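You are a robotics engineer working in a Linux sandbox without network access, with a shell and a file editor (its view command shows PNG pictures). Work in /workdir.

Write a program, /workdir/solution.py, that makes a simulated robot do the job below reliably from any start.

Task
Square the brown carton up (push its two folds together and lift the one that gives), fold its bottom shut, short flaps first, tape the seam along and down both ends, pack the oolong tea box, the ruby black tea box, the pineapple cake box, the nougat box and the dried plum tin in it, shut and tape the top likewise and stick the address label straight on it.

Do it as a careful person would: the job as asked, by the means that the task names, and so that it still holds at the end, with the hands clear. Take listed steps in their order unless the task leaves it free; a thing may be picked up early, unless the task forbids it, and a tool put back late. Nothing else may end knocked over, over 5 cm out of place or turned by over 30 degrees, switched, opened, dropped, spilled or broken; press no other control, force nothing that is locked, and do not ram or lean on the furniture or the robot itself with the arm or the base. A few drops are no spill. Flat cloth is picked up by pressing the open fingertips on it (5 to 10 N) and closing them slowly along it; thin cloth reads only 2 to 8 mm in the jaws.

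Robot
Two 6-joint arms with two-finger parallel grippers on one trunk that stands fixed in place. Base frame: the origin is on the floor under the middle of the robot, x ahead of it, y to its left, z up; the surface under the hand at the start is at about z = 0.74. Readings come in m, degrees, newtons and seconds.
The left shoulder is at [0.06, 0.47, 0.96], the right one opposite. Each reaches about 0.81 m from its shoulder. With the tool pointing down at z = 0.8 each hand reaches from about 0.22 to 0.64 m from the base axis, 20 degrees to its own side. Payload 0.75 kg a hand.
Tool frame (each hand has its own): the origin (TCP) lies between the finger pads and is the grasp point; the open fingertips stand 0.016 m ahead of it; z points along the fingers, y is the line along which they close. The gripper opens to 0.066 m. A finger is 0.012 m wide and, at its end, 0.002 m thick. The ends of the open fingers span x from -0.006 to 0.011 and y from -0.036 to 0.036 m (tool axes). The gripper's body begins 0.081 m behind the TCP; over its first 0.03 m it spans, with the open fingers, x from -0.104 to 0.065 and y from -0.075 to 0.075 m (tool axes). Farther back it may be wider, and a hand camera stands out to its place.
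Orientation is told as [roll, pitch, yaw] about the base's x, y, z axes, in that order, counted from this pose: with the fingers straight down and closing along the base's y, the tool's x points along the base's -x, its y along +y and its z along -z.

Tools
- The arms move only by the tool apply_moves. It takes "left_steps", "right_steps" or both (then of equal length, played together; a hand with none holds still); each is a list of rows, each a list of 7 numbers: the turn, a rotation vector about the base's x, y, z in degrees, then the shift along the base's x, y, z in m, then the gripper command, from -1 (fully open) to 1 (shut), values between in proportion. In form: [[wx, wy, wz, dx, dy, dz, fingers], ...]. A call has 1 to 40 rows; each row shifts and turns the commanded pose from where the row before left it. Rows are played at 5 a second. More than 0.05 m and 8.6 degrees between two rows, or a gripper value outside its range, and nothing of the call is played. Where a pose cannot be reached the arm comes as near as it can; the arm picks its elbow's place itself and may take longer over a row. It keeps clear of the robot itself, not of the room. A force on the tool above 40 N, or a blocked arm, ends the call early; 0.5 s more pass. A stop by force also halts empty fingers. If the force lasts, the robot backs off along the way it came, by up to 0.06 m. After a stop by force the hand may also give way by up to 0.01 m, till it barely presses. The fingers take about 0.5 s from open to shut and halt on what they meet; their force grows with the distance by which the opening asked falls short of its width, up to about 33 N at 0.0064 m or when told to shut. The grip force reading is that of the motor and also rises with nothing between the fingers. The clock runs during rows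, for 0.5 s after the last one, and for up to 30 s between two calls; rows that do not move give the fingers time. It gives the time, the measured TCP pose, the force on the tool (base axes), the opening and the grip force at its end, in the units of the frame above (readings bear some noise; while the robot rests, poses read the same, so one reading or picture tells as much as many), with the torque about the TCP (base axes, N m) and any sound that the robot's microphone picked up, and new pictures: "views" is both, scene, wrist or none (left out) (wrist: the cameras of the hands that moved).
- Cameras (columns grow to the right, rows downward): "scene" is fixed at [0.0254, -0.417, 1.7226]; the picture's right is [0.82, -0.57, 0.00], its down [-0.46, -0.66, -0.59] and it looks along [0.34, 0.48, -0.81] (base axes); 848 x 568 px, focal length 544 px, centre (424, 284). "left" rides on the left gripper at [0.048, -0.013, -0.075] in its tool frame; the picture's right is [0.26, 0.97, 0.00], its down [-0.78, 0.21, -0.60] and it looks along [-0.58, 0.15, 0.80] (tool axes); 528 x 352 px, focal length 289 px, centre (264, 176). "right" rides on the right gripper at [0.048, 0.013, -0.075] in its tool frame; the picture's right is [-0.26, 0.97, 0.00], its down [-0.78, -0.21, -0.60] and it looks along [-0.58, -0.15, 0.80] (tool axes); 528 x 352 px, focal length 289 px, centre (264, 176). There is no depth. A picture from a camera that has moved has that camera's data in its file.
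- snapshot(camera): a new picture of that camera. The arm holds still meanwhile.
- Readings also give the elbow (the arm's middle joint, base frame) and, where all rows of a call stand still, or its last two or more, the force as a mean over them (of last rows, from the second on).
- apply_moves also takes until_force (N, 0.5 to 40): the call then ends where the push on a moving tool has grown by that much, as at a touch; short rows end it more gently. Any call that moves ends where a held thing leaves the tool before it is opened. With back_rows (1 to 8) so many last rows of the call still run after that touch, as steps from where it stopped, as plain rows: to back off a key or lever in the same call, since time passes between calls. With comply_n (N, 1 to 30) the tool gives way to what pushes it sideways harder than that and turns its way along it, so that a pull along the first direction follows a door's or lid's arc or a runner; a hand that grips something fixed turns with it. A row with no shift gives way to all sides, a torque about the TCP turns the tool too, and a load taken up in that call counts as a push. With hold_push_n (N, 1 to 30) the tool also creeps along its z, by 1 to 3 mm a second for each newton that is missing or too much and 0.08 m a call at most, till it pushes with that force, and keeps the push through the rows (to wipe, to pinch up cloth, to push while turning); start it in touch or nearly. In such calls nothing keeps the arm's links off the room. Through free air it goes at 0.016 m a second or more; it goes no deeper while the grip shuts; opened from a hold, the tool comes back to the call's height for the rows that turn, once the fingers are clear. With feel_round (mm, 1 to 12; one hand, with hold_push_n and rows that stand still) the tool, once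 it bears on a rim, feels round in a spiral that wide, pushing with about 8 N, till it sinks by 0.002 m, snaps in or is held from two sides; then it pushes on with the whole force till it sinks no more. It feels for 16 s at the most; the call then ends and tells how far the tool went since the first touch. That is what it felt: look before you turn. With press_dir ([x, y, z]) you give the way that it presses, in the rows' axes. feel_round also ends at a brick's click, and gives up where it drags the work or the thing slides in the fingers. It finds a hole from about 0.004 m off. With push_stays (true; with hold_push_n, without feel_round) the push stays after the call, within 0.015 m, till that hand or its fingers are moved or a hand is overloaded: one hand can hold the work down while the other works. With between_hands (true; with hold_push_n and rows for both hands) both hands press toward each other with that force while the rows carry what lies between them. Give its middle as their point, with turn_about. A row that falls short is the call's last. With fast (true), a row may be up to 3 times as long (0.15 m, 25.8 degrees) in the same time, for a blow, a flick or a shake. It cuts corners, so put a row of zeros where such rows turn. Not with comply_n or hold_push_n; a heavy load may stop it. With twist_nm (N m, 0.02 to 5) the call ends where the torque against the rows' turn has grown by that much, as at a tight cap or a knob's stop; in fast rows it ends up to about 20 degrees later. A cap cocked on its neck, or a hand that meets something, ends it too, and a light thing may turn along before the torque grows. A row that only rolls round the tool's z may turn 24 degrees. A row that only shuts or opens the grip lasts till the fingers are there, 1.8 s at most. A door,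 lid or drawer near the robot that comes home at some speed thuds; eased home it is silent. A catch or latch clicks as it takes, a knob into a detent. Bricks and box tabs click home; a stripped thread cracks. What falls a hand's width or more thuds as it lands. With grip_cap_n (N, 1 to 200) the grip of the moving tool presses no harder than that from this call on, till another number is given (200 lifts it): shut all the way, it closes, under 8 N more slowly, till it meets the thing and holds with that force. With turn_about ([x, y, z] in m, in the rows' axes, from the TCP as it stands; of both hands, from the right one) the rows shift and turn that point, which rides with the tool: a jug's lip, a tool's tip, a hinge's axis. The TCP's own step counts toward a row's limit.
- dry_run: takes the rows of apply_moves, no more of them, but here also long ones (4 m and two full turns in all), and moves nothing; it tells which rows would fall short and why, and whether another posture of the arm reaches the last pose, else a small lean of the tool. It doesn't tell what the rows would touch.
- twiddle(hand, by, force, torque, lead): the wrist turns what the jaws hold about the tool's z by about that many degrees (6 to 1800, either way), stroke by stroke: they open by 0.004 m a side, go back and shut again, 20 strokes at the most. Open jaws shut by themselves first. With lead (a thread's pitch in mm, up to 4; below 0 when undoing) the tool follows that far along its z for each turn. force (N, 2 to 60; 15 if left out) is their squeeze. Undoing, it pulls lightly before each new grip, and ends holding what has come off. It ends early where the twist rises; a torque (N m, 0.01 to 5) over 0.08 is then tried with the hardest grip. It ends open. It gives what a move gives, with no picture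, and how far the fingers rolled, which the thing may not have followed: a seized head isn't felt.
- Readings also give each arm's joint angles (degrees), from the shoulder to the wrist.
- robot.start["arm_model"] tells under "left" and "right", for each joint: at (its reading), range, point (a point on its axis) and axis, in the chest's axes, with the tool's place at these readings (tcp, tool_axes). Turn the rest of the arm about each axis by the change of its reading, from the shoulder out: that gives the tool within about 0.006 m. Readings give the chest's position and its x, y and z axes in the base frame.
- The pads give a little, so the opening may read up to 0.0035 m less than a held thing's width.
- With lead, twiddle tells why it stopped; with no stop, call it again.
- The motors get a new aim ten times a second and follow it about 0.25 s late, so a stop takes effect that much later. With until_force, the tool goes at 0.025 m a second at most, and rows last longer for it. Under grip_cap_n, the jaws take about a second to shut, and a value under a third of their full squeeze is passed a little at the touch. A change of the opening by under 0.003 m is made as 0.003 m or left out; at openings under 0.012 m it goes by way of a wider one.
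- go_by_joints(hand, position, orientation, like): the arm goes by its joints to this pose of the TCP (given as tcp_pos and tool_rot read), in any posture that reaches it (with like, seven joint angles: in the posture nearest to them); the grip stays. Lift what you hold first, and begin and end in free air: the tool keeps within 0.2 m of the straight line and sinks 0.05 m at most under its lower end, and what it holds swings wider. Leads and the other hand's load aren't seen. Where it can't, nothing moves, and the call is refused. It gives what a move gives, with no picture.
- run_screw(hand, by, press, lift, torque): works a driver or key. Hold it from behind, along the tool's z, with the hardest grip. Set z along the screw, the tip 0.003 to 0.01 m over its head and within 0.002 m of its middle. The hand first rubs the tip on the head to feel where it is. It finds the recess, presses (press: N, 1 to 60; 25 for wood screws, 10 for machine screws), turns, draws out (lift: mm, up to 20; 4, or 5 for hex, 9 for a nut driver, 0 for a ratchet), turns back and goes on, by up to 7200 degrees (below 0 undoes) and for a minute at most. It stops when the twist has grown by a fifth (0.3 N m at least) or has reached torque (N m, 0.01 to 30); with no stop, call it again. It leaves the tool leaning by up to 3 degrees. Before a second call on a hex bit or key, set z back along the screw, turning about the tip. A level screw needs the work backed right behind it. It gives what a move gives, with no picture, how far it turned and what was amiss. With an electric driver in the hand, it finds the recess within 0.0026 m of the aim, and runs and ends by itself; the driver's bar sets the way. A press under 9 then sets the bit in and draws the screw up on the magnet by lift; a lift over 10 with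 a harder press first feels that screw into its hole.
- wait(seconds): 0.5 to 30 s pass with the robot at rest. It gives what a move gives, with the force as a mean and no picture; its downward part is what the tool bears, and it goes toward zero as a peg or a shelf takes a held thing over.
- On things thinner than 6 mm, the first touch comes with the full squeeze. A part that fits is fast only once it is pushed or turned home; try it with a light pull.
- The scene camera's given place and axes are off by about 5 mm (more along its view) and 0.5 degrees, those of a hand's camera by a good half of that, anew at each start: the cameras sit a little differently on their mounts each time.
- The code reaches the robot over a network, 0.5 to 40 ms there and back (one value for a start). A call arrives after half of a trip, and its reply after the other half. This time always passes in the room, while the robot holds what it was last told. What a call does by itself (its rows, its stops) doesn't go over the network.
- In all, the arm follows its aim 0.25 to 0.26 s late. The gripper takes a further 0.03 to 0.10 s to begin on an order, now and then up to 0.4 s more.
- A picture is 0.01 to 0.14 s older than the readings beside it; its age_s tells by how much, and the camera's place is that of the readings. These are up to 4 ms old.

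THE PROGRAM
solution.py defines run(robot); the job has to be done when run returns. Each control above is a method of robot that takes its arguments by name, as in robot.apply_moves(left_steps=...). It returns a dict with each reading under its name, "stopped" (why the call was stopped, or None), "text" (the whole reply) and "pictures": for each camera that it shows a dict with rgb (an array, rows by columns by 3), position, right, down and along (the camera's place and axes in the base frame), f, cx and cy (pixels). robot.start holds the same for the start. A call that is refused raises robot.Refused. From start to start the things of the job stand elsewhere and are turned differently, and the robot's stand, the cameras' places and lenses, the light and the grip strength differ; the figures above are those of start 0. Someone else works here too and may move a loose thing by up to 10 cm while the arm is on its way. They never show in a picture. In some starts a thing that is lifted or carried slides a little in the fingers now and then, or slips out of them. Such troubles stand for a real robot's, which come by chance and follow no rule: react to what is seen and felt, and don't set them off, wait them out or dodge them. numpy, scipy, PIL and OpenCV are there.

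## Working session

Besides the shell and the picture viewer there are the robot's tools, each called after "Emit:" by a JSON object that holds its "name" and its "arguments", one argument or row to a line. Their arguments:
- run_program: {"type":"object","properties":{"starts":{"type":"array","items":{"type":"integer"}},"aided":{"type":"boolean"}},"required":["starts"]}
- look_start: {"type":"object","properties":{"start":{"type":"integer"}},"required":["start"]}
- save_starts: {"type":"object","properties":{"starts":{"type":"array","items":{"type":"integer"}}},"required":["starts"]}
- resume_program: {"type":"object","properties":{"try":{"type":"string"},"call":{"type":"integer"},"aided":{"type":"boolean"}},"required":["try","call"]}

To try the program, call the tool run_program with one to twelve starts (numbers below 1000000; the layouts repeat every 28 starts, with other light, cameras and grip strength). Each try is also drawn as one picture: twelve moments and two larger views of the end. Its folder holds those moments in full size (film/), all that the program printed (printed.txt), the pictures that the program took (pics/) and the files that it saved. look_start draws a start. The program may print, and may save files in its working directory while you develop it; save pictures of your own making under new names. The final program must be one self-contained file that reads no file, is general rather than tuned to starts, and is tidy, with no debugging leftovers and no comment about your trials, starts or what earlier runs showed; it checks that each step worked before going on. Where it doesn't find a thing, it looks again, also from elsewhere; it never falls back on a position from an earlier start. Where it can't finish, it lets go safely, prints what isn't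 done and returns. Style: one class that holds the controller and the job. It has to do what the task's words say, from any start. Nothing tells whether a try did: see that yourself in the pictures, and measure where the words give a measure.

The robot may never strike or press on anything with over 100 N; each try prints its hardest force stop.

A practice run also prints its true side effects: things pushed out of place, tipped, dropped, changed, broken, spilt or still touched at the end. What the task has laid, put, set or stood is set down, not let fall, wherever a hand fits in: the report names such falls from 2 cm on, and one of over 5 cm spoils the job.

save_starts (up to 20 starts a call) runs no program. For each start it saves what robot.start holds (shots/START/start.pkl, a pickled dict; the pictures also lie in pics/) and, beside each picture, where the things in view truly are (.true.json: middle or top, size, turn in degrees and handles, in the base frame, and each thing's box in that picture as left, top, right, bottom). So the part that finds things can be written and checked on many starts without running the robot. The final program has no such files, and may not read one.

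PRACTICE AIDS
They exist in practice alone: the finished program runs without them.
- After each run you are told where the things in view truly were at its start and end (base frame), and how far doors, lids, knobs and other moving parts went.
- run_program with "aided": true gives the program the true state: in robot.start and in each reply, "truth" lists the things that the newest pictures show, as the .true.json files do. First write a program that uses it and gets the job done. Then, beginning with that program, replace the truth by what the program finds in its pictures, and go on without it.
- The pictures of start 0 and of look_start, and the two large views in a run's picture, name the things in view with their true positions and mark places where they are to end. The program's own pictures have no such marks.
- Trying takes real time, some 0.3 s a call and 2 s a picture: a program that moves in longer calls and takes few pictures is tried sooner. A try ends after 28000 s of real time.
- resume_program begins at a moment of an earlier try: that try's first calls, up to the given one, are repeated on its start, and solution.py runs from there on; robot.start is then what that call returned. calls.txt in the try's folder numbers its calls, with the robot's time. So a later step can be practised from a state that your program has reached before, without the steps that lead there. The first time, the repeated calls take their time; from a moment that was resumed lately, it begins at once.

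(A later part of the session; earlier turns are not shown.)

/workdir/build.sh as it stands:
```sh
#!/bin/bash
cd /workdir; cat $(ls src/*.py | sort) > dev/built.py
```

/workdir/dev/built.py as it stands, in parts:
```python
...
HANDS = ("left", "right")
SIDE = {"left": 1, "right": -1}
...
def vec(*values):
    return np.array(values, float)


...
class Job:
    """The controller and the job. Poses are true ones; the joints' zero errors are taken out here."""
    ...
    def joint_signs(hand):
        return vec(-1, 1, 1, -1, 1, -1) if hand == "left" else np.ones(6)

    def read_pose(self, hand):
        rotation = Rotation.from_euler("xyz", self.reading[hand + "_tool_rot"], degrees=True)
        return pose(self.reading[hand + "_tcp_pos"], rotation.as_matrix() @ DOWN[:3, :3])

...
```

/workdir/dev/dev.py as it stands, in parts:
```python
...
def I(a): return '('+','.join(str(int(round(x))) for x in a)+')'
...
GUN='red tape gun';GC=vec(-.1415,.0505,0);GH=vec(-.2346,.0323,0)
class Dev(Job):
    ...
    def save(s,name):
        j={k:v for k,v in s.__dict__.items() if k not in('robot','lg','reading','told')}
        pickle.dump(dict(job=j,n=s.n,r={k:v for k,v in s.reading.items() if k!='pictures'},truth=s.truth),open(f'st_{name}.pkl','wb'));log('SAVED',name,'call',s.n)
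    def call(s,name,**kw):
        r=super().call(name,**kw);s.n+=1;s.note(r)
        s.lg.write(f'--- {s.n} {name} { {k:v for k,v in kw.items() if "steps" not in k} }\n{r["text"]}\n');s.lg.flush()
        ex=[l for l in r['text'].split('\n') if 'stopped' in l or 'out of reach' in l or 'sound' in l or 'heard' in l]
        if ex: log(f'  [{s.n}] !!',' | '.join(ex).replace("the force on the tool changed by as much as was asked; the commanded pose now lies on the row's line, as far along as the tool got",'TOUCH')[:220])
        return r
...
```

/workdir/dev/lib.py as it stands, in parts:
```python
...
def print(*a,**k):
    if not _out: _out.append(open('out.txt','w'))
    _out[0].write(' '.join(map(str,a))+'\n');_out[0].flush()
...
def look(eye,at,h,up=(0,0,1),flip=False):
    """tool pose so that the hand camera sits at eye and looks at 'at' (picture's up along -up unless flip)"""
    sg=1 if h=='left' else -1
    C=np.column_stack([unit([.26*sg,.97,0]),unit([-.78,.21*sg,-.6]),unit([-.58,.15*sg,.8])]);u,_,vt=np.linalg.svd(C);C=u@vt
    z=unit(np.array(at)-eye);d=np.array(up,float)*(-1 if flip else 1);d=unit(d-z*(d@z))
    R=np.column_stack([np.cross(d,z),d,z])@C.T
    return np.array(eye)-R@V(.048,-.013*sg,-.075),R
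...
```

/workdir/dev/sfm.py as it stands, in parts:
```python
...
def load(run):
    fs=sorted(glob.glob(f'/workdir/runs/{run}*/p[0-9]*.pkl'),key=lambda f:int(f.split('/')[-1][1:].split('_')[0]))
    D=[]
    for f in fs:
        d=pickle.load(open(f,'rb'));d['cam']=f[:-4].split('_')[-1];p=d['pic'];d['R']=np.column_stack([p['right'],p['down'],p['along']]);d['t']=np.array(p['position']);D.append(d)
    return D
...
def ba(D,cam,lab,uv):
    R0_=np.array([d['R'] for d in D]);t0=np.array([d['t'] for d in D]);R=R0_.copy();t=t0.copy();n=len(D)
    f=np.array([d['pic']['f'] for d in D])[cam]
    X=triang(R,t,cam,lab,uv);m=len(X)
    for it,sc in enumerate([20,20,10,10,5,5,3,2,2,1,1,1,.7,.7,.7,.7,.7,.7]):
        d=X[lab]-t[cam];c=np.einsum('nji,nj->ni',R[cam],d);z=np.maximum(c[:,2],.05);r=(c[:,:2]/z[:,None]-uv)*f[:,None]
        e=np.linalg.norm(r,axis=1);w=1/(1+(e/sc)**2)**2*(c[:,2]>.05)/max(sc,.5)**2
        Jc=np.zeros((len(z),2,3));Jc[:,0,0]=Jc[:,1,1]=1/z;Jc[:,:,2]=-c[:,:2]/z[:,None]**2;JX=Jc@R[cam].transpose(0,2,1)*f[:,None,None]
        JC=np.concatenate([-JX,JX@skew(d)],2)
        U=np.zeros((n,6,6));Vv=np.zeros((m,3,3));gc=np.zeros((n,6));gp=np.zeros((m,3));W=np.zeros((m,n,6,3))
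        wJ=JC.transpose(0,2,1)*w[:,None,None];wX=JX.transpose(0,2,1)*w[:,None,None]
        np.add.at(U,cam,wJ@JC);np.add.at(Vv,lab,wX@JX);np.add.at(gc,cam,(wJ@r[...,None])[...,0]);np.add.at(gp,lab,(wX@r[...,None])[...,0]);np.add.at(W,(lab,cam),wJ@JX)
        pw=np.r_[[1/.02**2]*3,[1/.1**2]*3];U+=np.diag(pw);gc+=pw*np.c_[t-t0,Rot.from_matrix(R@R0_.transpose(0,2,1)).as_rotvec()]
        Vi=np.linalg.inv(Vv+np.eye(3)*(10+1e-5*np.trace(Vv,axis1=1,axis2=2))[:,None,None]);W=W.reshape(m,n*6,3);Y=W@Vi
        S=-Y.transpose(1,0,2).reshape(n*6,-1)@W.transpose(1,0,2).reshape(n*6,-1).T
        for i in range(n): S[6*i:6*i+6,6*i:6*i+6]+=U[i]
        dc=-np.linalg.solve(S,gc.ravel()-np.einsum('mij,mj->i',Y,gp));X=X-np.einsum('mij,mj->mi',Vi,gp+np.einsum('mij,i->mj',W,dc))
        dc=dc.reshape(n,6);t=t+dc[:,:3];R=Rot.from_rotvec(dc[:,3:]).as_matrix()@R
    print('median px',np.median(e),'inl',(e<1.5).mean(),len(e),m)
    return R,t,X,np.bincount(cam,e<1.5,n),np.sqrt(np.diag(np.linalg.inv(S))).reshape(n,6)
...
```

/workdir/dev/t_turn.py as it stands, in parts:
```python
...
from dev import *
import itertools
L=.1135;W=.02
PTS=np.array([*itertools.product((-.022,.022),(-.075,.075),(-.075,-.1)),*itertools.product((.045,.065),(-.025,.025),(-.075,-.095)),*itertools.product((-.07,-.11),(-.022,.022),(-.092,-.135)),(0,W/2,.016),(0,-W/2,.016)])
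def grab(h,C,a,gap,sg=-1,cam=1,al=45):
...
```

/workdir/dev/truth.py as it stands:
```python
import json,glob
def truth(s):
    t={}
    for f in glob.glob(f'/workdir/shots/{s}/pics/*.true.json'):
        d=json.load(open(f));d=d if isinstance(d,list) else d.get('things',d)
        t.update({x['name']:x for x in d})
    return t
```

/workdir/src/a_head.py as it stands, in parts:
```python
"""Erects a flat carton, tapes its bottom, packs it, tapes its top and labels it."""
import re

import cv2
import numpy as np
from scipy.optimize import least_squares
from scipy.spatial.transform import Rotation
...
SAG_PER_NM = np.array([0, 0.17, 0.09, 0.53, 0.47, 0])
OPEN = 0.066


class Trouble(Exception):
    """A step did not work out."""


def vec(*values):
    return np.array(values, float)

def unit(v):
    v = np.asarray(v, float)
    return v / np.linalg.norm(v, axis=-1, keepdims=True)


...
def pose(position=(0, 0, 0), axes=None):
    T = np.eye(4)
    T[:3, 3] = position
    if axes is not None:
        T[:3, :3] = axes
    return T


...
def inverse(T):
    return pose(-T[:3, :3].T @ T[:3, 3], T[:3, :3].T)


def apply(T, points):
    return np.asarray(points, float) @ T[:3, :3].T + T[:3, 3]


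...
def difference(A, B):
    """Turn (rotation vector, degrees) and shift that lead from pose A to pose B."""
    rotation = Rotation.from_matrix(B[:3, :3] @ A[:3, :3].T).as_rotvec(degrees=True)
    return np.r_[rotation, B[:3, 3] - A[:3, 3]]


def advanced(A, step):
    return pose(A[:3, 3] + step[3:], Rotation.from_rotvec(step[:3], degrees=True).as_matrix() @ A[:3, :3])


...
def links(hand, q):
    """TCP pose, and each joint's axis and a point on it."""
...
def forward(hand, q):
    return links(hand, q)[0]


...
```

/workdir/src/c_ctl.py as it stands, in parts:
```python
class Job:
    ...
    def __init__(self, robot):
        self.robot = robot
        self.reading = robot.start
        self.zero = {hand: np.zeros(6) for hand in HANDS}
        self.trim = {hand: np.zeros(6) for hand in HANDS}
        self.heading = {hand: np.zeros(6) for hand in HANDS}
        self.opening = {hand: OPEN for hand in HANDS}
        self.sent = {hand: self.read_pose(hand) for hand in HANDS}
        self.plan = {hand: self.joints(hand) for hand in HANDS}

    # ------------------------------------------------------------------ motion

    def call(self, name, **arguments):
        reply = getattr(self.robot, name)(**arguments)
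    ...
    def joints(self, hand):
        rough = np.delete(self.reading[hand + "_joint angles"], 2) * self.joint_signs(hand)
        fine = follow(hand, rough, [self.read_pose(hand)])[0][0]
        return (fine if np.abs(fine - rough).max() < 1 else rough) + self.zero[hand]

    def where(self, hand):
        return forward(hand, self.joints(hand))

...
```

View /workdir/v/m.png

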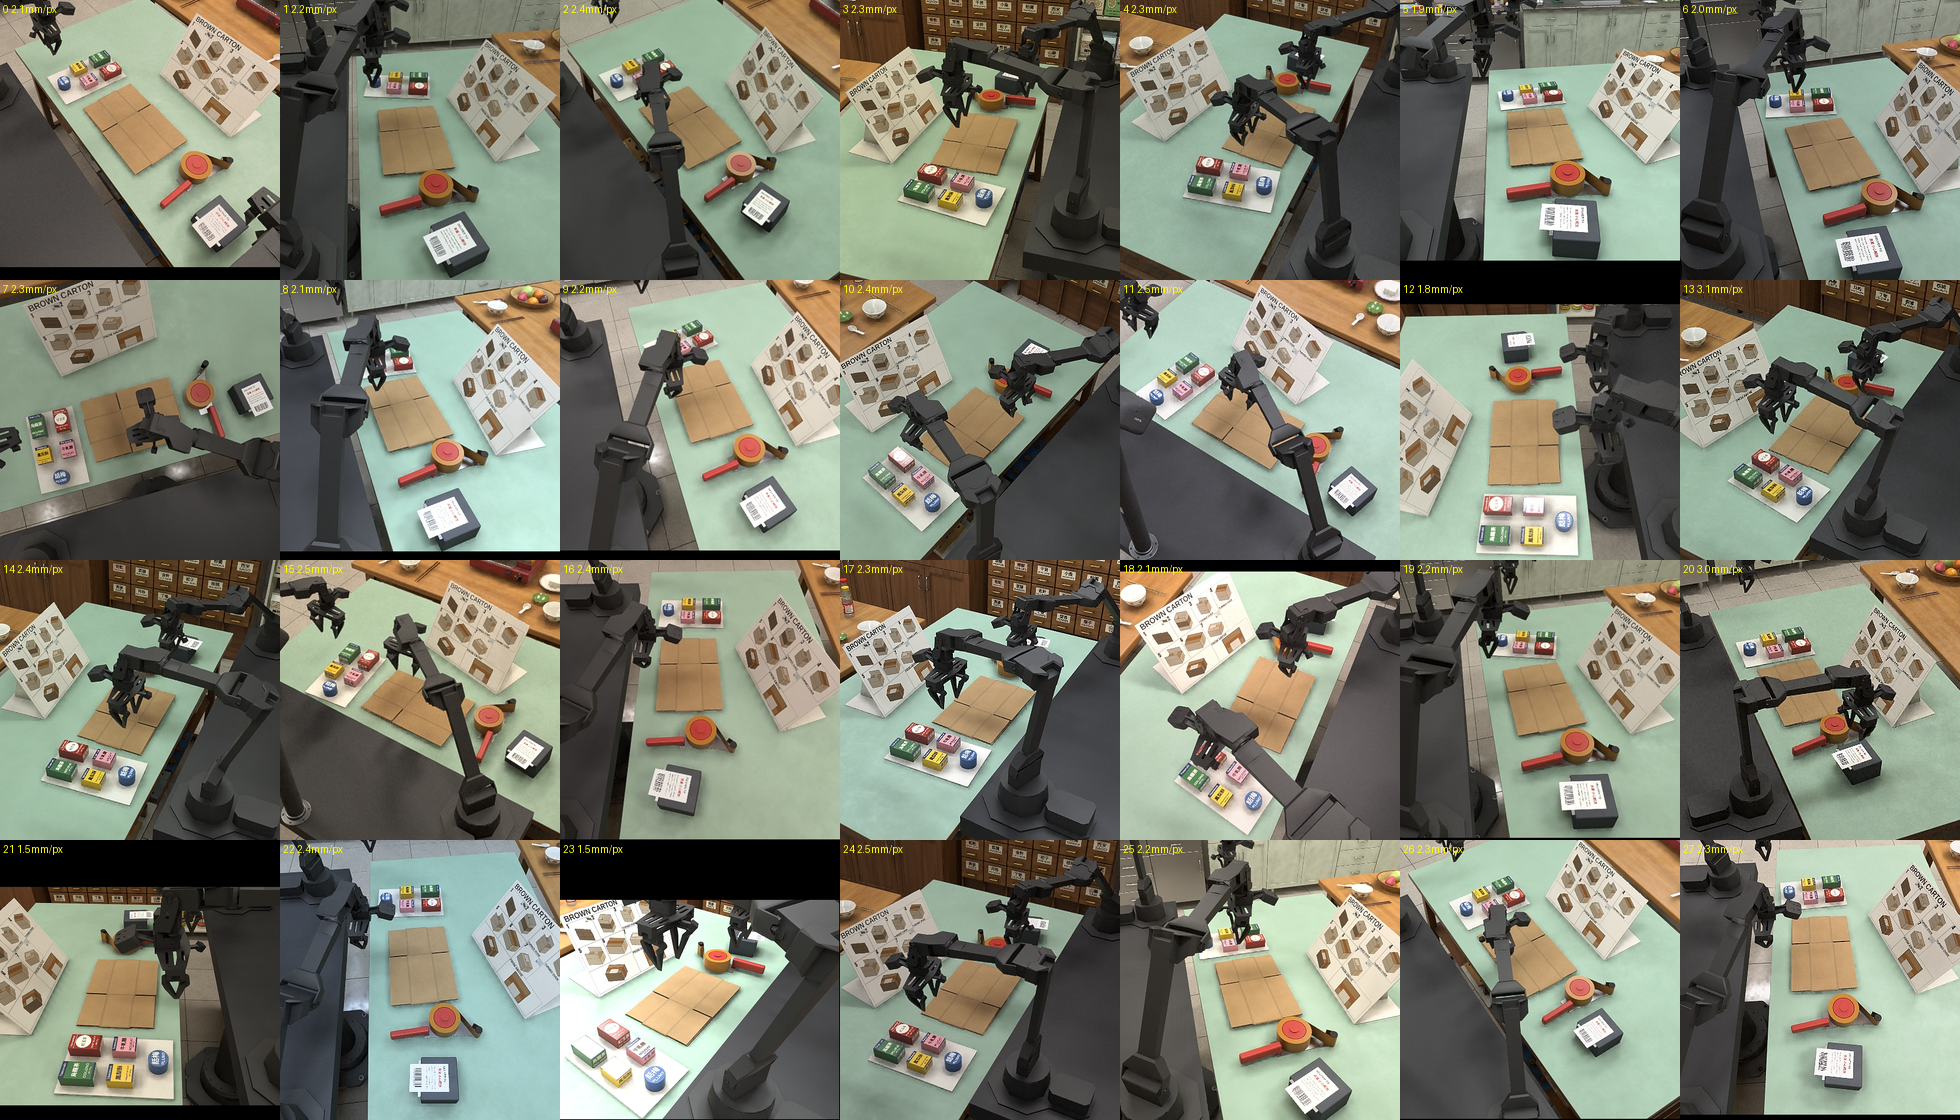

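```bash
cd /workdir && python3 - <<'E'
import pickle,sys
sys.path.insert(0,'dev')
from dev import *
from truth import truth
class R: pass
for s in range(28):
    r=R();r.start=pickle.load(open(f'shots/{s}/start.pkl','rb'));j=Job(r);o=f'{s:2d} '
    for h in HANDS:
        q=np.delete(r.start[h+'_joint angles'],2)*j.joint_signs(h);d=difference(forward(h,q),j.read_pose(h))
        o+=f"{h[0]} {I(j.read_pose(h)[:3,3]*1000)} q{I(q)} d{np.abs(d[3:]).max()*1000:.1f} "
    t=truth(s);p=r.start['pictures']
    c=t.get('brown carton',{}).get('centre');g=t.get(GUN,{})
    print(o,'cam',I(np.array(p['scene']['position'])*100),int(p['scene']['f']),int(p['left']['f']),int(p['right']['f']),c and I(np.array(c)*1000))
print(r.start.keys())
E
cat runs/036_start0/solution.py; cat dev/errfit.py | head -40
```

```text
 0 l (302,376,1024) q(-21,-18,116,0,83,-21) d0.2 r (396,-471,1036) q(0,-4,99,0,85,0) d0.4  cam (3,-42,172) 544 289 289 (470,155,742)
 1 l (336,312,1040) q(-30,-7,102,0,85,-30) d0.7 r (289,-20,1063) q(63,35,37,0,109,63) d0.3  cam (28,-77,152) 499 289 289 (423,102,742)
 2 l (332,444,1112) q(-6,-15,96,0,100,-6) d0.5 r (288,30,992) q(66,48,28,0,105,65) d0.5  cam (-28,-93,222) 780 289 289 (470,155,742)
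 3 l (405,408,1096) q(-10,-1,84,0,97,-10) d0.4 r (290,9,992) q(64,40,43,0,98,64) d0.1  cam (5,144,177) 780 289 289 (473,102,742)
 4 l (422,244,994) q(-32,14,84,0,83,-32) d0.3 r (340,-100,993) q(53,22,73,0,86,53) d0.3  cam (-4,119,199) 780 289 289 (470,5,742)
 5 l (402,411,1049) q(-10,-2,94,0,88,-10) d0.5 r (289,-26,1054) q(63,32,44,0,105,63) d0.3  cam (35,-84,138) 555 289 289 (470,105,742)
 6 l (333,254,1090) q(-38,-1,86,0,96,-38) d0.4 r (351,-48,1031) q(55,35,43,0,102,55) d0.4  cam (17,-89,149) 600 289 289 (470,5,742)
 7 l (415,409,1077) q(-10,0,86,0,94,-10) d0.4 r (354,-10,992) q(57,46,32,0,103,57) d0.7  cam (23,7,186) 493 289 289 (470,105,742)
 8 l (251,384,1109) q(-24,-27,107,0,101,-24) d0.1 r (289,4,993) q(64,38,46,0,97,64) d0.6  cam (13,-68,158) 529 289 289 (420,155,742)
 9 l (363,383,1109) q(-16,-8,89,0,99,-16) d0.3 r (354,-6,992) q(58,47,29,0,105,58) d0.3  cam (26,-54,168) 499 289 289 (520,155,742)
10 l (406,329,1048) q(-22,3,89,0,89,-22) d0.2 r (289,11,992) q(64,40,42,0,99,64) d0.7  cam (-23,92,224) 780 289 289 (470,105,742)
11 l (317,415,1109) q(-12,-17,99,0,99,-12) d0.4 r (290,-12,1054) q(63,37,35,0,108,63) d0.5  cam (-54,-56,232) 780 289 289 (420,105,742)
12 l (325,342,1105) q(-26,-11,94,0,98,-26) d0.6 r (288,28,991) q(65,47,30,0,104,65) d0.4  cam (47,68,170) 643 289 289 (520,155,742)
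13 l (358,479,1116) q(2,-10,91,0,100,2) d0.4 r (289,8,992) q(64,39,44,0,98,64) d0.4  cam (-40,164,231) 780 289 289 (420,155,742)
14 l (320,449,1068) q(-5,-18,108,0,91,-5) d0.4 r (354,-8,992) q(58,46,31,0,104,57) d0.6  cam (-8,133,189) 780 289 289 (475,169,742)
15 l (348,313,1016) q(-29,-5,104,0,81,-28) d0.3 r (353,-16,991) q(57,43,37,0,101,57) d1.1  cam (-65,-77,216) 780 289 289 (420,55,742)
16 l (355,424,1118) q(-9,-10,90,0,101,-9) d0.1 r (289,18,991) q(65,42,38,0,101,65) d0.7  cam (43,-50,167) 442 289 289 (420,205,742)
17 l (353,379,1015) q(-17,-9,108,0,81,-17) d0.3 r (289,19,992) q(65,43,38,0,101,65) d0.5  cam (-27,129,177) 780 289 289 (420,105,742)
18 l (404,330,1034) q(-22,3,92,0,86,-22) d0.6 r (352,-34,993) q(56,38,47,0,97,56) d0.6  cam (19,55,176) 578 289 289 (420,55,742)
19 l (421,342,1063) q(-20,5,83,0,93,-19) d0.6 r (288,-34,1056) q(62,30,47,0,104,62) d0.5  cam (26,-72,153) 505 289 289 (470,105,742)
20 l (312,464,1038) q(-1,-20,114,0,86,-1) d0.5 r (396,-470,1037) q(0,-4,99,0,85,0) d0.5  cam (-22,-163,229) 780 289 289 (420,155,742)
21 l (348,377,1026) q(-18,-10,108,0,83,-18) d0.7 r (288,25,992) q(65,45,33,0,103,65) d0.5  cam (37,85,141) 718 289 289 (520,155,742)
22 l (330,348,1125) q(-24,-11,89,0,102,-24) d0.3 r (288,28,991) q(65,47,30,0,104,65) d0.4  cam (42,-53,168) 448 289 289 (470,155,742)
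23 l (314,374,1071) q(-21,-16,105,0,92,-21) d0.7 r (287,39,991) q(66,55,15,0,112,66) d0.5  cam (-3,85,142) 780 289 289 (420,205,742)
24 l (387,453,1016) q(-3,-5,104,0,81,-3) d0.3 r (289,16,992) q(65,42,39,0,100,65) d0.7  cam (-20,136,194) 780 289 289 (420,155,742)
25 l (404,355,1046) q(-19,1,92,0,88,-19) d0.2 r (348,-66,1030) q(54,30,52,0,98,54) d0.7  cam (19,-84,153) 539 289 289 (420,55,742)
26 l (342,461,1084) q(-2,-14,101,0,94,-2) d0.6 r (288,27,992) q(65,46,31,0,104,65) d0.5  cam (-18,-81,223) 780 289 289 (470,205,742)
27 l (294,333,1095) q(-30,-16,100,0,96,-30) d0.4 r (287,37,992) q(66,52,19,0,110,66) d0.4  cam (44,-49,168) 449 289 289 None
dict_keys(['stopped', 'text', 'time_s', 'left_tcp_pos', 'left_tool_rot', 'left_force', 'left_wrist_torque', 'left_gripper_width', 'left_grasp_force', 'left_joint angles', 'left_elbow', 'right_tcp_pos', 'right_tool_rot', 'right_force', 'right_wrist_torque', 'right_gripper_width', 'right_grasp_force', 'right_joint angles', 'right_elbow', 'chest position', 'chest axes', 'pictures', 'arm_model'])
import sys; sys.path.insert(0,'/workdir/dev')
from lib import *
def run(robot):
    b=Bot(robot);b.pic('scene');rng=np.random.default_rng(1)
    for h,sg in(('left',1),('right',-1)):
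        home=(b.cmd[h][0].copy(),b.cmd[h][1].copy());q0=joints(b.r,h);k=0
        b.pic(h)
        while k<44:
            eye=V(rng.uniform(.25,.5),sg*rng.uniform(0,.45),rng.uniform(1.02,1.2));at=V(rng.uniform(.45,.75),rng.uniform(-.1,.35),.78)
            p,R=look(eye,at,h,up=Rz(rng.uniform(-180,180))@V(1,0,0)+V(0,0,.5))
            if p[2]<.96 or p[0]>.52 or sg*p[1]<0: continue
            qs=[q for q in branches(h,p,R) if min((q-LO).min(),(HI-q).min())>10 and abs(q[4])>12]
            if not qs or ik(h,p,R)[2]>.585 or fk(h,qs[0])[3][2]<.95: continue
            q=min(qs,key=lambda q:np.abs(q-joints(b.r,h)).sum())
            if np.abs(q-joints(b.r,h))[3:].sum()>170: continue
            if min(fk(h,joints(b.r,h)+(q-joints(b.r,h))*t)[0][2] for t in np.linspace(0,1,9))<.93: continue
            q=q*V(-1,1,1,-1,1,-1) if h=='left' else q
            try: b.call('go_by_joints',hand=h,position=list(map(float,p)),orientation=list(map(float,torpy(R))),like=[float(x) for x in np.insert(q,2,0)])
            except robot.Refused as e: print('refused',str(e)[:100]);continue
            b.pic(h);k+=1
            print(h,I(joints(b.r,h)),I((b.pos(h)-p)*1000),b.r['time_s'])
        q=q0*V(-1,1,1,-1,1,-1) if h=='left' else q0
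        b.call('go_by_joints',hand=h,position=list(map(float,home[0])),orientation=list(map(float,torpy(home[1]))),like=[float(x) for x in np.insert(q,2,0)])
        b.pic(h)
import sys,pickle,numpy as np
sys.path.insert(0,'/workdir/dev')
from lib import *
from builtins import print
def chain(h,q):
    R1=Rz(q[0]);e=SH[h]+R1@Ry(q[1])@V(.06,0,.3);R3=R1@Ry(q[1]+q[2]);w=e+R3@V(0,0,.3);R4=R3@Rz(q[3]);R6=R4@Ry(q[4])@Rz(q[5])
    ax=np.array([Z,R1[:,1],R1[:,1],R3[:,2],R4[:,1],R6[:,2]]);pt=np.array([SH[h],SH[h],e,w,w,w])
    return ax,pt,w+R6[:,2]*.1998,R6,e,w
def grav(h,q):
    ax,pt,p,R,e,w=chain(h,q)
    ms=[(1,(SH[h]+e)/2,.8),(2,(e+w)/2,.8),(4,w+R[:,2]*.04,.4),(5,w+R[:,2]*.095-R[:,0]*.012,.6)]
    return np.array([sum(np.cross(c-pt[j],-Z*9.8*m)@ax[j] for k,c,m in ms if k>=j) for j in range(6)])
out,X=pickle.load(open(f'/workdir/dev/sfm_{sys.argv[1]}.pkl','rb'))
prev={}
for o in out:
    if o['cam']!='scene':
        o['q']=joints(o['r'],o['cam']);o['dq']=o['q']-prev.get(o['cam'],o['q']);prev[o['cam']]=o['q']
O=[o for o in out if o['cam']!='scene' and o['n']>50]
def sk(v): return np.array([[0,-v[2],v[1]],[v[2],0,-v[0]],[-v[1],v[0],0]])
def fit(feat,name,show=False):
    nf=len(feat(O[0])[0]);A=[];y=[];T=[]
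    for o in O:
        h=o['cam'];ax,pt,p,R,e,w=chain(h,o['q']);t=o['t0']
        J=np.r_[np.cross(ax,t-pt).T,ax.T]
        G=np.zeros((6,7));G[:3,:3]=np.eye(3);G[:3,3:6]=-sk(t-V(.5,0,.8));G[3:,3:6]=np.eye(3);G[:3,6]=t-V(.5,0,.8)
        Mo=np.zeros((6,6));Mo[:3,:3]=R;Mo[3:,3:]=R
        B=np.c_[Mo,J@feat(o)];Zr=np.zeros_like(B)
        A.append(np.c_[G,B,Zr] if h=='left' else np.c_[G,Zr,B]);y.append(np.r_[o['t']-t,np.radians(rv(o['R']@o['R0'].T))])
        Tm=np.eye(6);Tm[:3,3:]=-sk(p-t);T.append(Tm)
    A=np.array(A);y=np.array(y);T=np.array(T);W=V(1,1,1,.3,.3,.3)/.002
    pr=np.r_[[.05]*7,np.tile(np.r_[[.003]*3,[.005]*3,[.05]*nf],2)]
    w=np.ones(len(O))
    for it in range(5):
        AA=(A*W[:,None]*w[:,None,None]).reshape(-1,A.shape[2]);x=np.linalg.solve(AA.T@AA+np.diag(1/pr**2),AA.T@(y*W*w[:,None]).ravel())
        r=y-A@x;w=1/np.sqrt(1+((r*W)**2).mean(1)/2)
    rt=np.einsum('nij,nj->ni',T,r);e=np.linalg.norm(rt[:,:3],axis=1)*1000
    print(name,'tip mm med %.1f p90 %.1f'%(np.median(e),np.percentile(e,90)),'rot med %.2f'%np.degrees(np.median(np.linalg.norm(r[:,3:],axis=1))))
    if show:
        print(' G',(x[:3]*1000).round(1),np.degrees(x[3:6]).round(2),x[6].round(3))
        for k,h in enumerate(HANDS):
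```

```bash
cd /workdir && python3 - <<'E'
from PIL import Image
import glob
fs=['shots/0/pics/000_left.png','shots/23/pics/000_right.png','shots/16/pics/000_right.png']+sorted(glob.glob('runs/036_start0/p[0-9]*left.png'))[3:6]
M=Image.new('RGB',(528*3,352*2))
for i,f in enumerate(fs): M.paste(Image.open(f),(528*(i%3),352*(i//3)))
M.save('v/m.png')
E
```

```text
(no output)
```

View /workdir/v/m.png

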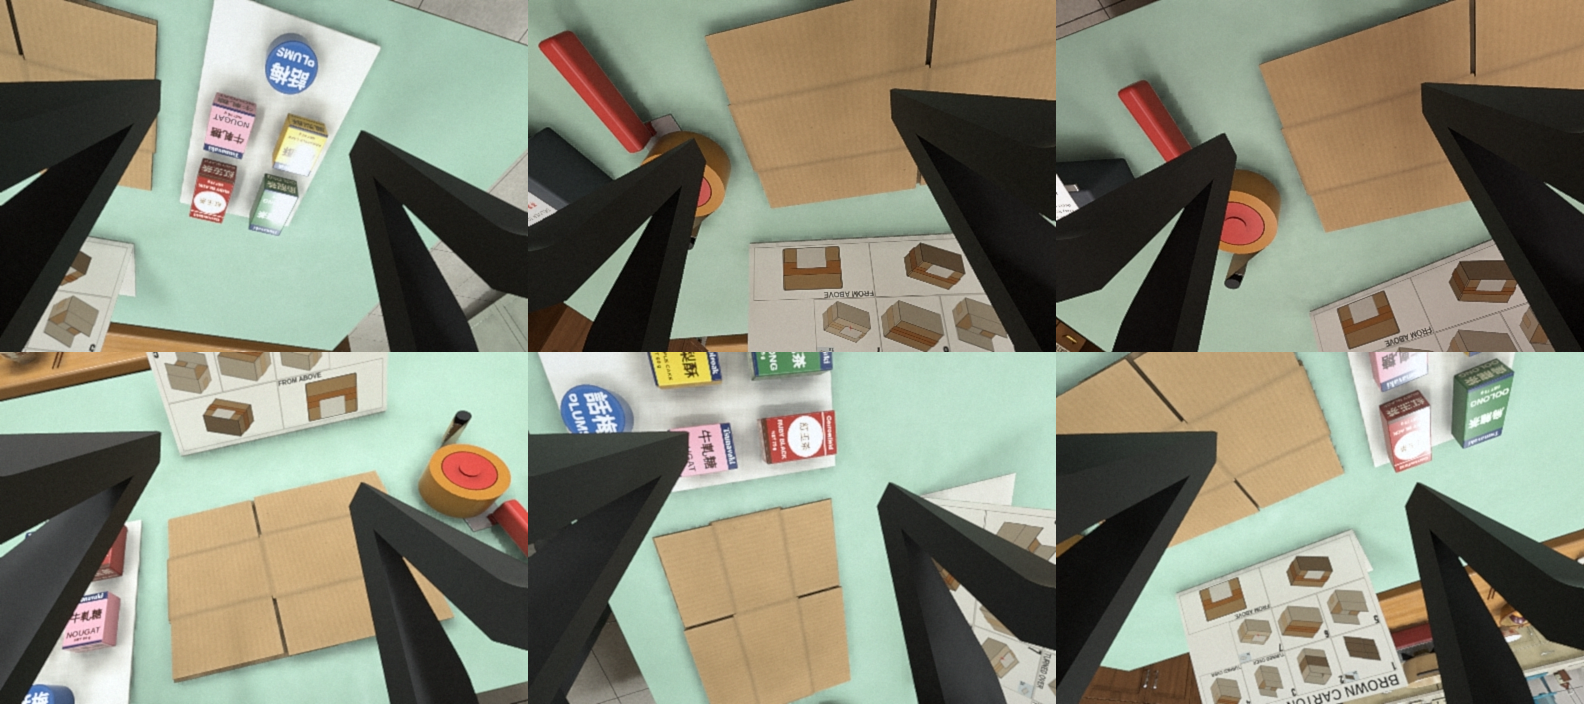

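```bash
cd /workdir && cat > dev/tour.py <<'E'
import sys,pickle
sys.path.insert(0,'/workdir/dev')
from dev import *
class R: pass
r=R();r.start=pickle.load(open('shots/0/start.pkl','rb'));j=Job(r)
def campose(p): return pose(p['position'],np.column_stack([p['right'],p['down'],p['along']]))
M={h:inverse(j.read_pose(h))@campose(r.start['pictures'][h]) for h in HANDS}
rng=np.random.default_rng(int(sys.argv[1]))
def sk(v): return np.array([[0,-v[2],v[1]],[v[2],0,-v[0]],[-v[1],v[0],0]])
def J(h,q):
    T,ax,pt=links(h,q);C=T@M[h];t=C[:3,3];A=np.zeros((6,31));o=7+12*(h=='right')
    A[:3,:3]=np.eye(3);A[:3,3:6]=-sk(t-vec(.5,0,.8));A[3:,3:6]=np.eye(3);A[:3,6]=t-vec(.5,0,.8)
    A[:,o:o+6]=np.r_[np.cross(ax,t-pt).T,ax.T];A[:3,o+6:o+9]=T[:3,:3];A[3:,o+9:o+12]=T[:3,:3]
    return A/np.r_[[.0012]*3,[.003]*3][:,None]
def Jt(h,q):
    T,ax,pt=links(h,q);A=np.zeros((3,31));o=7+12*(h=='right');A[:,o:o+6]=np.cross(ax,T[:3,3]-pt).T;return A
work=[(-43,25,109,-30,35,-18),(-51,32,70,-3,74,-48),(-19,53,63,-64,79,114),(-31,26,123,-100,51,145),(-49,40,101,-102,33,131),(-10,20,100,0,60,0),(-60,30,90,20,50,0),(25,-18,138,-59,69,42)]
W=np.concatenate([Jt(h,vec(*q)*(1 if h=='left' else vec(-1,1,1,-1,1,-1))) for h in HANDS for q in work])
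P0=np.diag(1/np.r_[[1]*7,np.tile(np.r_[[.022]*6,[.003]*3,[.005]*3],2)]**2)
C=[]
while len(C)<1500:
    q=np.round(vec(rng.uniform(-55,25),rng.uniform(-40,35),rng.uniform(50,150),rng.uniform(-110,110),rng.uniform(20,112),rng.uniform(-160,160))/5)*5
    ok=True;Js=[]
    for h in HANDS:
        qq=q*(1 if h=='left' else vec(-1,1,1,-1,1,-1));T,ax,pt=links(h,qq);c=T@M[h];p=T[:3,3]
        pts=apply(T,[(0,0,.016),(-.11,0,-.11),(.065,0,-.085),(0,.075,-.09),(0,-.075,-.09),(0,0,-.2)])
        if pts[:,2].min()<.96 or pts[:,0].max()>.50 or (pts[:,1]*SIDE[h]).min()<.06 or pts[:,0].min()<.15 or np.linalg.norm(pt[3]-pt[0])>.58: ok=False;break
        d=apply(inverse(c),[(.68,.12,.84)])[0]
        if d[2]<0 or abs(d[0]/d[2])>.3 or not -.35<d[1]/d[2]<.3 or np.linalg.norm(d)>.75: ok=False;break
        Js.append(J(h,qq))
    if ok: A=np.concatenate(Js);C.append((q,A.T@A))
cost=lambda P:np.sqrt(np.trace(W@np.linalg.solve(P,W.T))/len(W)*3)*1000
for N in (8,10,12):
    S=list(rng.choice(len(C),N))
    for it in range(3):
        for k in range(N):
            P=P0+sum(C[i][1] for n,i in enumerate(S) if n!=k);S[k]=int(np.argmin([cost(P+c[1]) for c in C]))
    print(N,cost(P0+sum(C[i][1] for i in S)),cost(P0))
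    for i in sorted(S,key=lambda i:C[i][0][5]): print('  ',I(C[i][0]),I(forward('left',C[i][0])[:3,3]*1000))
E
time python3 dev/tour.py 0
```

```text
8 1.1335891617081744 18.454562919311876
   (15,-30,145,-105,45,-95) (402,420,1096)
   (-50,5,60,-20,85,-70) (299,80,1218)
   (-50,5,60,-20,85,-70) (299,80,1218)
   (-55,-35,145,35,25,-30) (275,248,1011)
   (25,15,115,-75,110,-5) (392,425,1048)
   (-55,5,65,30,105,55) (355,217,1181)
   (25,10,110,-60,90,85) (424,449,1009)
   (-55,0,50,30,85,145) (379,188,1332)
10 1.0123682338237232 18.454562919311876
   (15,-30,145,-105,45,-95) (402,420,1096)
   (15,-30,145,-105,45,-95) (402,420,1096)
   (-45,15,55,-10,80,-80) (401,81,1167)
   (-55,5,80,0,85,-30) (301,126,1083)
   (-55,-35,145,35,25,-30) (275,248,1011)
   (25,15,115,-75,110,-5) (392,425,1048)
   (-55,5,65,30,105,55) (355,217,1181)
   (25,10,110,-60,90,85) (424,449,1009)
   (-55,0,50,30,85,145) (379,188,1332)
   (-55,0,50,30,85,145) (379,188,1332)
12 0.9282226814652867 18.454562919311876
   (20,-5,130,-95,55,-115) (474,447,1038)
   (15,-30,145,-105,45,-95) (402,420,1096)
   (-50,5,60,-20,85,-70) (299,80,1218)
   (-50,5,60,-20,85,-70) (299,80,1218)
   (-55,-35,145,35,25,-30) (275,248,1011)
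   (-45,20,50,15,100,15) (431,171,1134)
   (20,5,140,-90,105,40) (341,367,1050)
   (-50,-40,140,95,45,40) (354,338,1164)
   (-55,5,65,30,105,55) (355,217,1181)
   (25,10,110,-60,90,85) (424,449,1009)
   (-55,0,50,30,85,145) (379,188,1332)
   (-55,0,50,30,85,145) (379,188,1332)
real	0m44.125s
user	0m43.848s
sys	0m0.084s
```

```bash
cd /workdir && cat > src/b_vision.py <<'E'
# ---------------------------------------------------------------------- cameras
# A view is a dict: rgb, pose (camera to base), f and centre (pixels).


def camera_pose(picture):
    axes = np.column_stack([picture["right"], picture["down"], picture["along"]])
    return pose(picture["position"], Rotation.from_matrix(axes).as_matrix())


def project(view, points):
    """Pixels of points, and their depth."""
    local = apply(inverse(view["pose"]), points)
    return view["centre"] + view["f"] * local[..., :2] / np.maximum(local[..., 2:], 0.01), local[..., 2]


def sight(view, pixels):
    """Directions in which pixels look."""
    flat = (np.asarray(pixels, float) - view["centre"]) / view["f"]
    return unit(np.concatenate([flat, np.ones_like(flat[..., :1])], -1) @ view["pose"][:3, :3].T)


def feature_tracks(views):
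    """Features seen in three or more views: each sighting's view, feature and pixel."""
    sift, pixels, marks = cv2.SIFT_create(1500, contrastThreshold=0.02), [], []
    for view in views:
        lit = cv2.dilate(view["rgb"].max(2), np.ones((9, 9))) > 90
        keys, found = sift.detectAndCompute(cv2.cvtColor(view["rgb"], cv2.COLOR_RGB2GRAY), np.uint8(lit))
        pixels.append(np.array([key.pt for key in keys]) - 0.25)
        marks.append(np.sqrt(found / found.sum(1, keepdims=True)))
    first, pairs = np.cumsum([0] + [len(p) for p in pixels]), []
    for i, j in itertools.combinations(range(len(views)), 2):
        likeness = marks[i] @ marks[j].T
        a, b = np.arange(len(likeness)), likeness.argmax(1)
        second, best = np.partition(likeness, -2, 1)[:, -2:].T
        across = unit(np.cross(sight(views[i], pixels[i]), views[j]["pose"][:3, 3] - views[i]["pose"][:3, 3]))
        keep = ((likeness.argmax(0)[b] == a) & (1 - best < 0.6 * (1 - second))
                & (np.abs((across * sight(views[j], pixels[j][b])).sum(1)) < 0.2)
                & (np.linalg.norm(pixels[i] - pixels[j][b], axis=1) > 6))
        a, b = a[keep], b[keep]
        if len(a) >= 12:
            flat = [(pixels[k][n] - views[k]["centre"]) / views[k]["f"] for k, n in ((i, a), (j, b))]
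            agree = cv2.findEssentialMat(*flat, np.eye(3), cv2.RANSAC, 0.999, 0.0035)[1]
            if agree is not None and agree.sum() >= 12:
                pairs.append(np.c_[first[i] + a, first[j] + b][agree.ravel() > 0])
    if not pairs:
        raise Trouble("the cameras find nothing to calibrate on")
    pairs = np.concatenate(pairs)
    graph = sparse.coo_matrix((np.ones(len(pairs)), tuple(pairs.T)), shape=(first[-1], first[-1]))
    feature = sparse.csgraph.connected_components(graph, directed=False)[1]
    keep = np.bincount(feature)[feature] >= 3
    seen_in = np.repeat(np.arange(len(views)), np.diff(first))
    return seen_in[keep], np.unique(feature[keep], return_inverse=True)[1], np.concatenate(pixels)[keep]


def bundle(views, cameras, spread):
    """Bundle adjustment of the errors (zero, give or take `spread`) that `cameras` turns into the views' poses.
    Returns them with their covariance."""
    seen_in, feature, pixels = feature_tracks(views)
    f = np.array([view["f"] for view in views])[seen_in, None]
    flat = (pixels - np.array([view["centre"] for view in views])[seen_in]) / f
    n, errors = len(views), np.zeros(len(spread))
    per_feature = sparse.csr_matrix((np.ones(len(feature)), (feature, np.arange(len(feature)))))
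    play = np.tile([0.08, 0.08, 0.08, 0.0006, 0.0006, 0.0006], n)
    wobble, poses = np.zeros(6 * n), cameras(errors)
    basis = np.array([np.concatenate([difference(a, b) for a, b in zip(poses, cameras(0.1 * step))])
                      for step in np.diag(spread)]).T / 0.1
    basis = np.c_[basis, np.diag(play)]
    for scale in (30, 30, 20, 15, 10, 7, 5, 3, 2, 1.5, 1, 1, 0.8, 0.8, 0.8, 0.8):
        poses = np.array([advanced(T, w) for T, w in zip(cameras(errors), wobble.reshape(n, 6))])[seen_in]
        axes, eyes = poses[:, :3, :3], poses[:, :3, 3]
        if scale == 30:
            rays = unit(np.einsum("nij,nj->ni", axes, np.c_[flat, np.ones(len(flat))]))
            off = np.eye(3) - rays[:, :, None] * rays[:, None, :]
            points = np.linalg.solve((per_feature @ off.reshape(-1, 9)).reshape(-1, 3, 3) + 1e-6 * np.eye(3),
                                     (per_feature @ np.einsum("nij,nj->ni", off, eyes))[..., None])[..., 0]
        offset = points[feature] - eyes
        local = np.einsum("nji,nj->ni", axes, offset)
        depth = np.maximum(local[:, 2:], 0.05)
        miss = (local[:, :2] / depth - flat) * f
        weight = (local[:, 2:] > 0.15) / scale / (1 + (miss ** 2).sum(1, keepdims=True) / scale ** 2)
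        by_point = axes.transpose(0, 2, 1)[:, :2] - (local[:, :2] / depth)[:, :, None] * axes[:, None, :, 2]
        by_point *= (weight * f / depth)[:, :, None]
        by_view = np.zeros((len(feature), 2, n, 6))
        by_view[np.arange(len(feature)), :, seen_in] = np.dstack(
            [np.radians(np.cross(by_point, offset[:, None])), -by_point])
        rows = np.dstack([by_view.reshape(-1, 2, 6 * n), (weight * miss)[:, :, None]])
        mixed = (per_feature @ (by_point.transpose(0, 2, 1) @ rows).reshape(len(rows), -1)).reshape(len(points), 3, -1)
        own = (per_feature @ (by_point.transpose(0, 2, 1) @ by_point).reshape(-1, 9)).reshape(-1, 3, 3)
        solved = np.linalg.solve(own + np.eye(3) * (10 + 1e-5 * np.einsum("nii->n", own))[:, None, None], mixed)
        normal = np.tensordot(rows, rows, ((0, 1), (0, 1))) - np.tensordot(mixed, solved, ((0, 1), (0, 1)))
        covariance = np.linalg.inv(basis.T @ normal[:-1, :-1] @ basis + np.eye(basis.shape[1]))
        step = -covariance @ (basis.T @ normal[:-1, -1] + np.r_[errors / spread, wobble / play])
        points -= solved @ np.r_[basis @ step, 1]
        errors, wobble = errors + spread * step[:len(spread)], wobble + play * step[len(spread):]
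    DEBUG.update(n=np.bincount(seen_in, (miss ** 2).sum(1) < 2, n), med=np.median(np.linalg.norm(miss, axis=1)), wob=wobble.reshape(n, 6), points=points)
    return errors, covariance[:len(spread), :len(spread)] * np.outer(spread, spread)


DEBUG = {}


E
python3 - <<'E'
s=open('src/a_head.py').read()
s=s.replace("import re\n","import itertools\nimport re\n").replace("from scipy.optimize","from scipy import sparse\nfrom scipy.optimize")
s=s.replace("OPEN = 0.066\n","""OPEN = 0.066

# Postures of the left arm (mirrored for the right one) that show each joint's error to its camera.
SURVEY = np.array([(15, -30, 145, -105, 45, -95), (-50, 5, 60, -20, 85, -70), (25, 15, 115, -75, 110, -5),
                   (-55, -35, 145, 35, 25, -30), (20, 5, 140, -90, 105, 40), (-55, 5, 65, 30, 105, 55),
                   (25, 10, 110, -60, 90, 85), (-55, 0, 50, 30, 85, 145), (-50, -40, 140, 95, 45, 40),
                   (-45, 15, 55, -10, 80, -80)], float)
REST = np.array([-5, -25, 115, 0, 90, -5], float)
""")
open('src/a_head.py','w').write(s)
s=open('src/c_ctl.py').read()
s=s.replace("""        self.plan = {hand: self.joints(hand) for hand in HANDS}
""","""        self.plan = {hand: self.joints(hand) for hand in HANDS}
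        self.mount = {name: camera_pose(picture) for name, picture in robot.start["pictures"].items()}
        for hand in HANDS:
            self.mount[hand] = inverse(self.read_pose(hand)) @ self.mount[hand]
""")
s+='''    def glide(self, left=None, right=None, **options):
        """Takes the arms evenly to these joint angles (the right arm's are given as the left one's mirror image)."""
        goals = {hand: q * (1 if hand == "left" else self.joint_signs("left"))
                 for hand, q in zip(HANDS, (left, right)) if q is not None}
        n = 2 + int(max(np.abs(q - self.plan[hand]).max() for hand, q in goals.items()) / 8)
        return self.play({hand: [*np.linspace(self.plan[hand], q, n)[1:], q, q] for hand, q in goals.items()}, **options)

    # ------------------------------------------------------------------ seeing

    def view(self, camera):
        picture = self.call("snapshot", camera=camera)["pictures"][camera]
        view = dict(camera=camera, rgb=picture["rgb"], f=picture["f"], pose=self.mount[camera],
                    centre=vec(picture["cx"], picture["cy"]) - 0.5)
        if camera in HANDS:
            view.update(joints=self.joints(camera), pose=self.where(camera) @ self.mount[camera])
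        return view

    def survey(self):
        self.glide(REST, REST)
        views = []
        for k in range(len(SURVEY)):
            self.glide(SURVEY[k], SURVEY[k ^ 1])
            views += [self.view(hand) for hand in HANDS]
        self.glide(REST, REST)
        return views + [self.view("scene")]

    def calibrate(self, views):
        """Finds the joints' zero errors and the cameras' true places from pictures of the room."""
        def unpack(errors):
            parts = errors.reshape(5, 6)
            return (dict(zip(HANDS, parts[3:])),
                    {name: advanced(self.mount[name], e) for name, e in zip((*HANDS, "scene"), parts)})

        def cameras(errors):
            zero, mount = unpack(errors)
            return [forward(v["camera"], v["joints"] + zero[v["camera"]]) @ mount[v["camera"]]
                    if "joints" in v else mount["scene"] for v in views]

        errors, covariance = bundle(views, cameras, np.r_[np.repeat([0.3, 0.003, 0.3, 0.003, 0.5, 0.007], 3), [1.3] * 12])
        for view, T in zip(views, cameras(errors)):
            view["pose"] = T
        self.zero, self.mount = unpack(errors)
        for hand in HANDS:
            self.plan[hand] = self.plan[hand] + self.zero[hand]
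        return errors, covariance

'''
open('src/c_ctl.py','w').write(s)
E
./build.sh; python3 - <<'E'
import sys,pickle
sys.path.insert(0,'/workdir/dev')
from dev import *
P=[(0,0,.016),(-.11,0,-.11),(-.11,0,-.135),(.065,0,-.085),(0,.075,-.09),(0,-.075,-.09),(0,0,-.2)]
m=vec(-1,1,1,-1,1,-1)
def chk(tag,l0,l1,r0,r1):
    z=9;x=0;d=9
    for t in np.linspace(0,1,21):
        a=apply(forward('left',l0+(l1-l0)*t),P);b=apply(forward('right',(r0+(r1-r0)*t)*m),P);c=np.r_[a,b]
        z=min(z,c[:,2].min());x=max(x,c[:,0].max());d=min(d,np.linalg.norm(a[:,None]-b,axis=2).min())
    print(tag,'z %.2f x %.2f gap %.2f'%(z,x,d))
L=[REST,*SURVEY,REST];R=[REST,*[SURVEY[k^1] for k in range(10)],REST]
for k in range(11): chk(k,L[k],L[k+1],R[k],R[k+1])
chk('s23',vec(-21,-16,105,0,92,-21),REST,vec(66,55,15,0,112,66)*m,REST);chk('s4',vec(-32,14,84,0,83,-32),REST,vec(53,22,73,0,86,53)*m,REST);print(forward('left',REST)[:3,3])
E
```

```text
0 z 1.01 x 0.45 gap 0.48
1 z 1.02 x 0.43 gap 0.38
2 z 0.96 x 0.52 gap 0.47
3 z 0.91 x 0.47 gap 0.60
4 z 0.88 x 0.52 gap 0.46
5 z 0.96 x 0.45 gap 0.45
6 z 0.96 x 0.49 gap 0.46
7 z 1.00 x 0.52 gap 0.53
8 z 1.00 x 0.58 gap 0.38
9 z 1.09 x 0.47 gap 0.33
10 z 1.04 x 0.49 gap 0.38
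s23 z 0.97 x 0.52 gap 0.20
s4 z 0.97 x 0.53 gap 0.21
[0.2867 0.4502 1.0574]
```

```bash
cd /workdir && cat > solution.py <<'E'
import sys; sys.path.insert(0,'/workdir/dev')
from steps import *
def run(robot):
    b=Dev(robot);views=b.survey()
    pickle.dump(dict(views=views,mount=b.mount,truth=b.truth),open('survey.pkl','wb'));b.save('surveyed')
E
```

```text
(no output)
```

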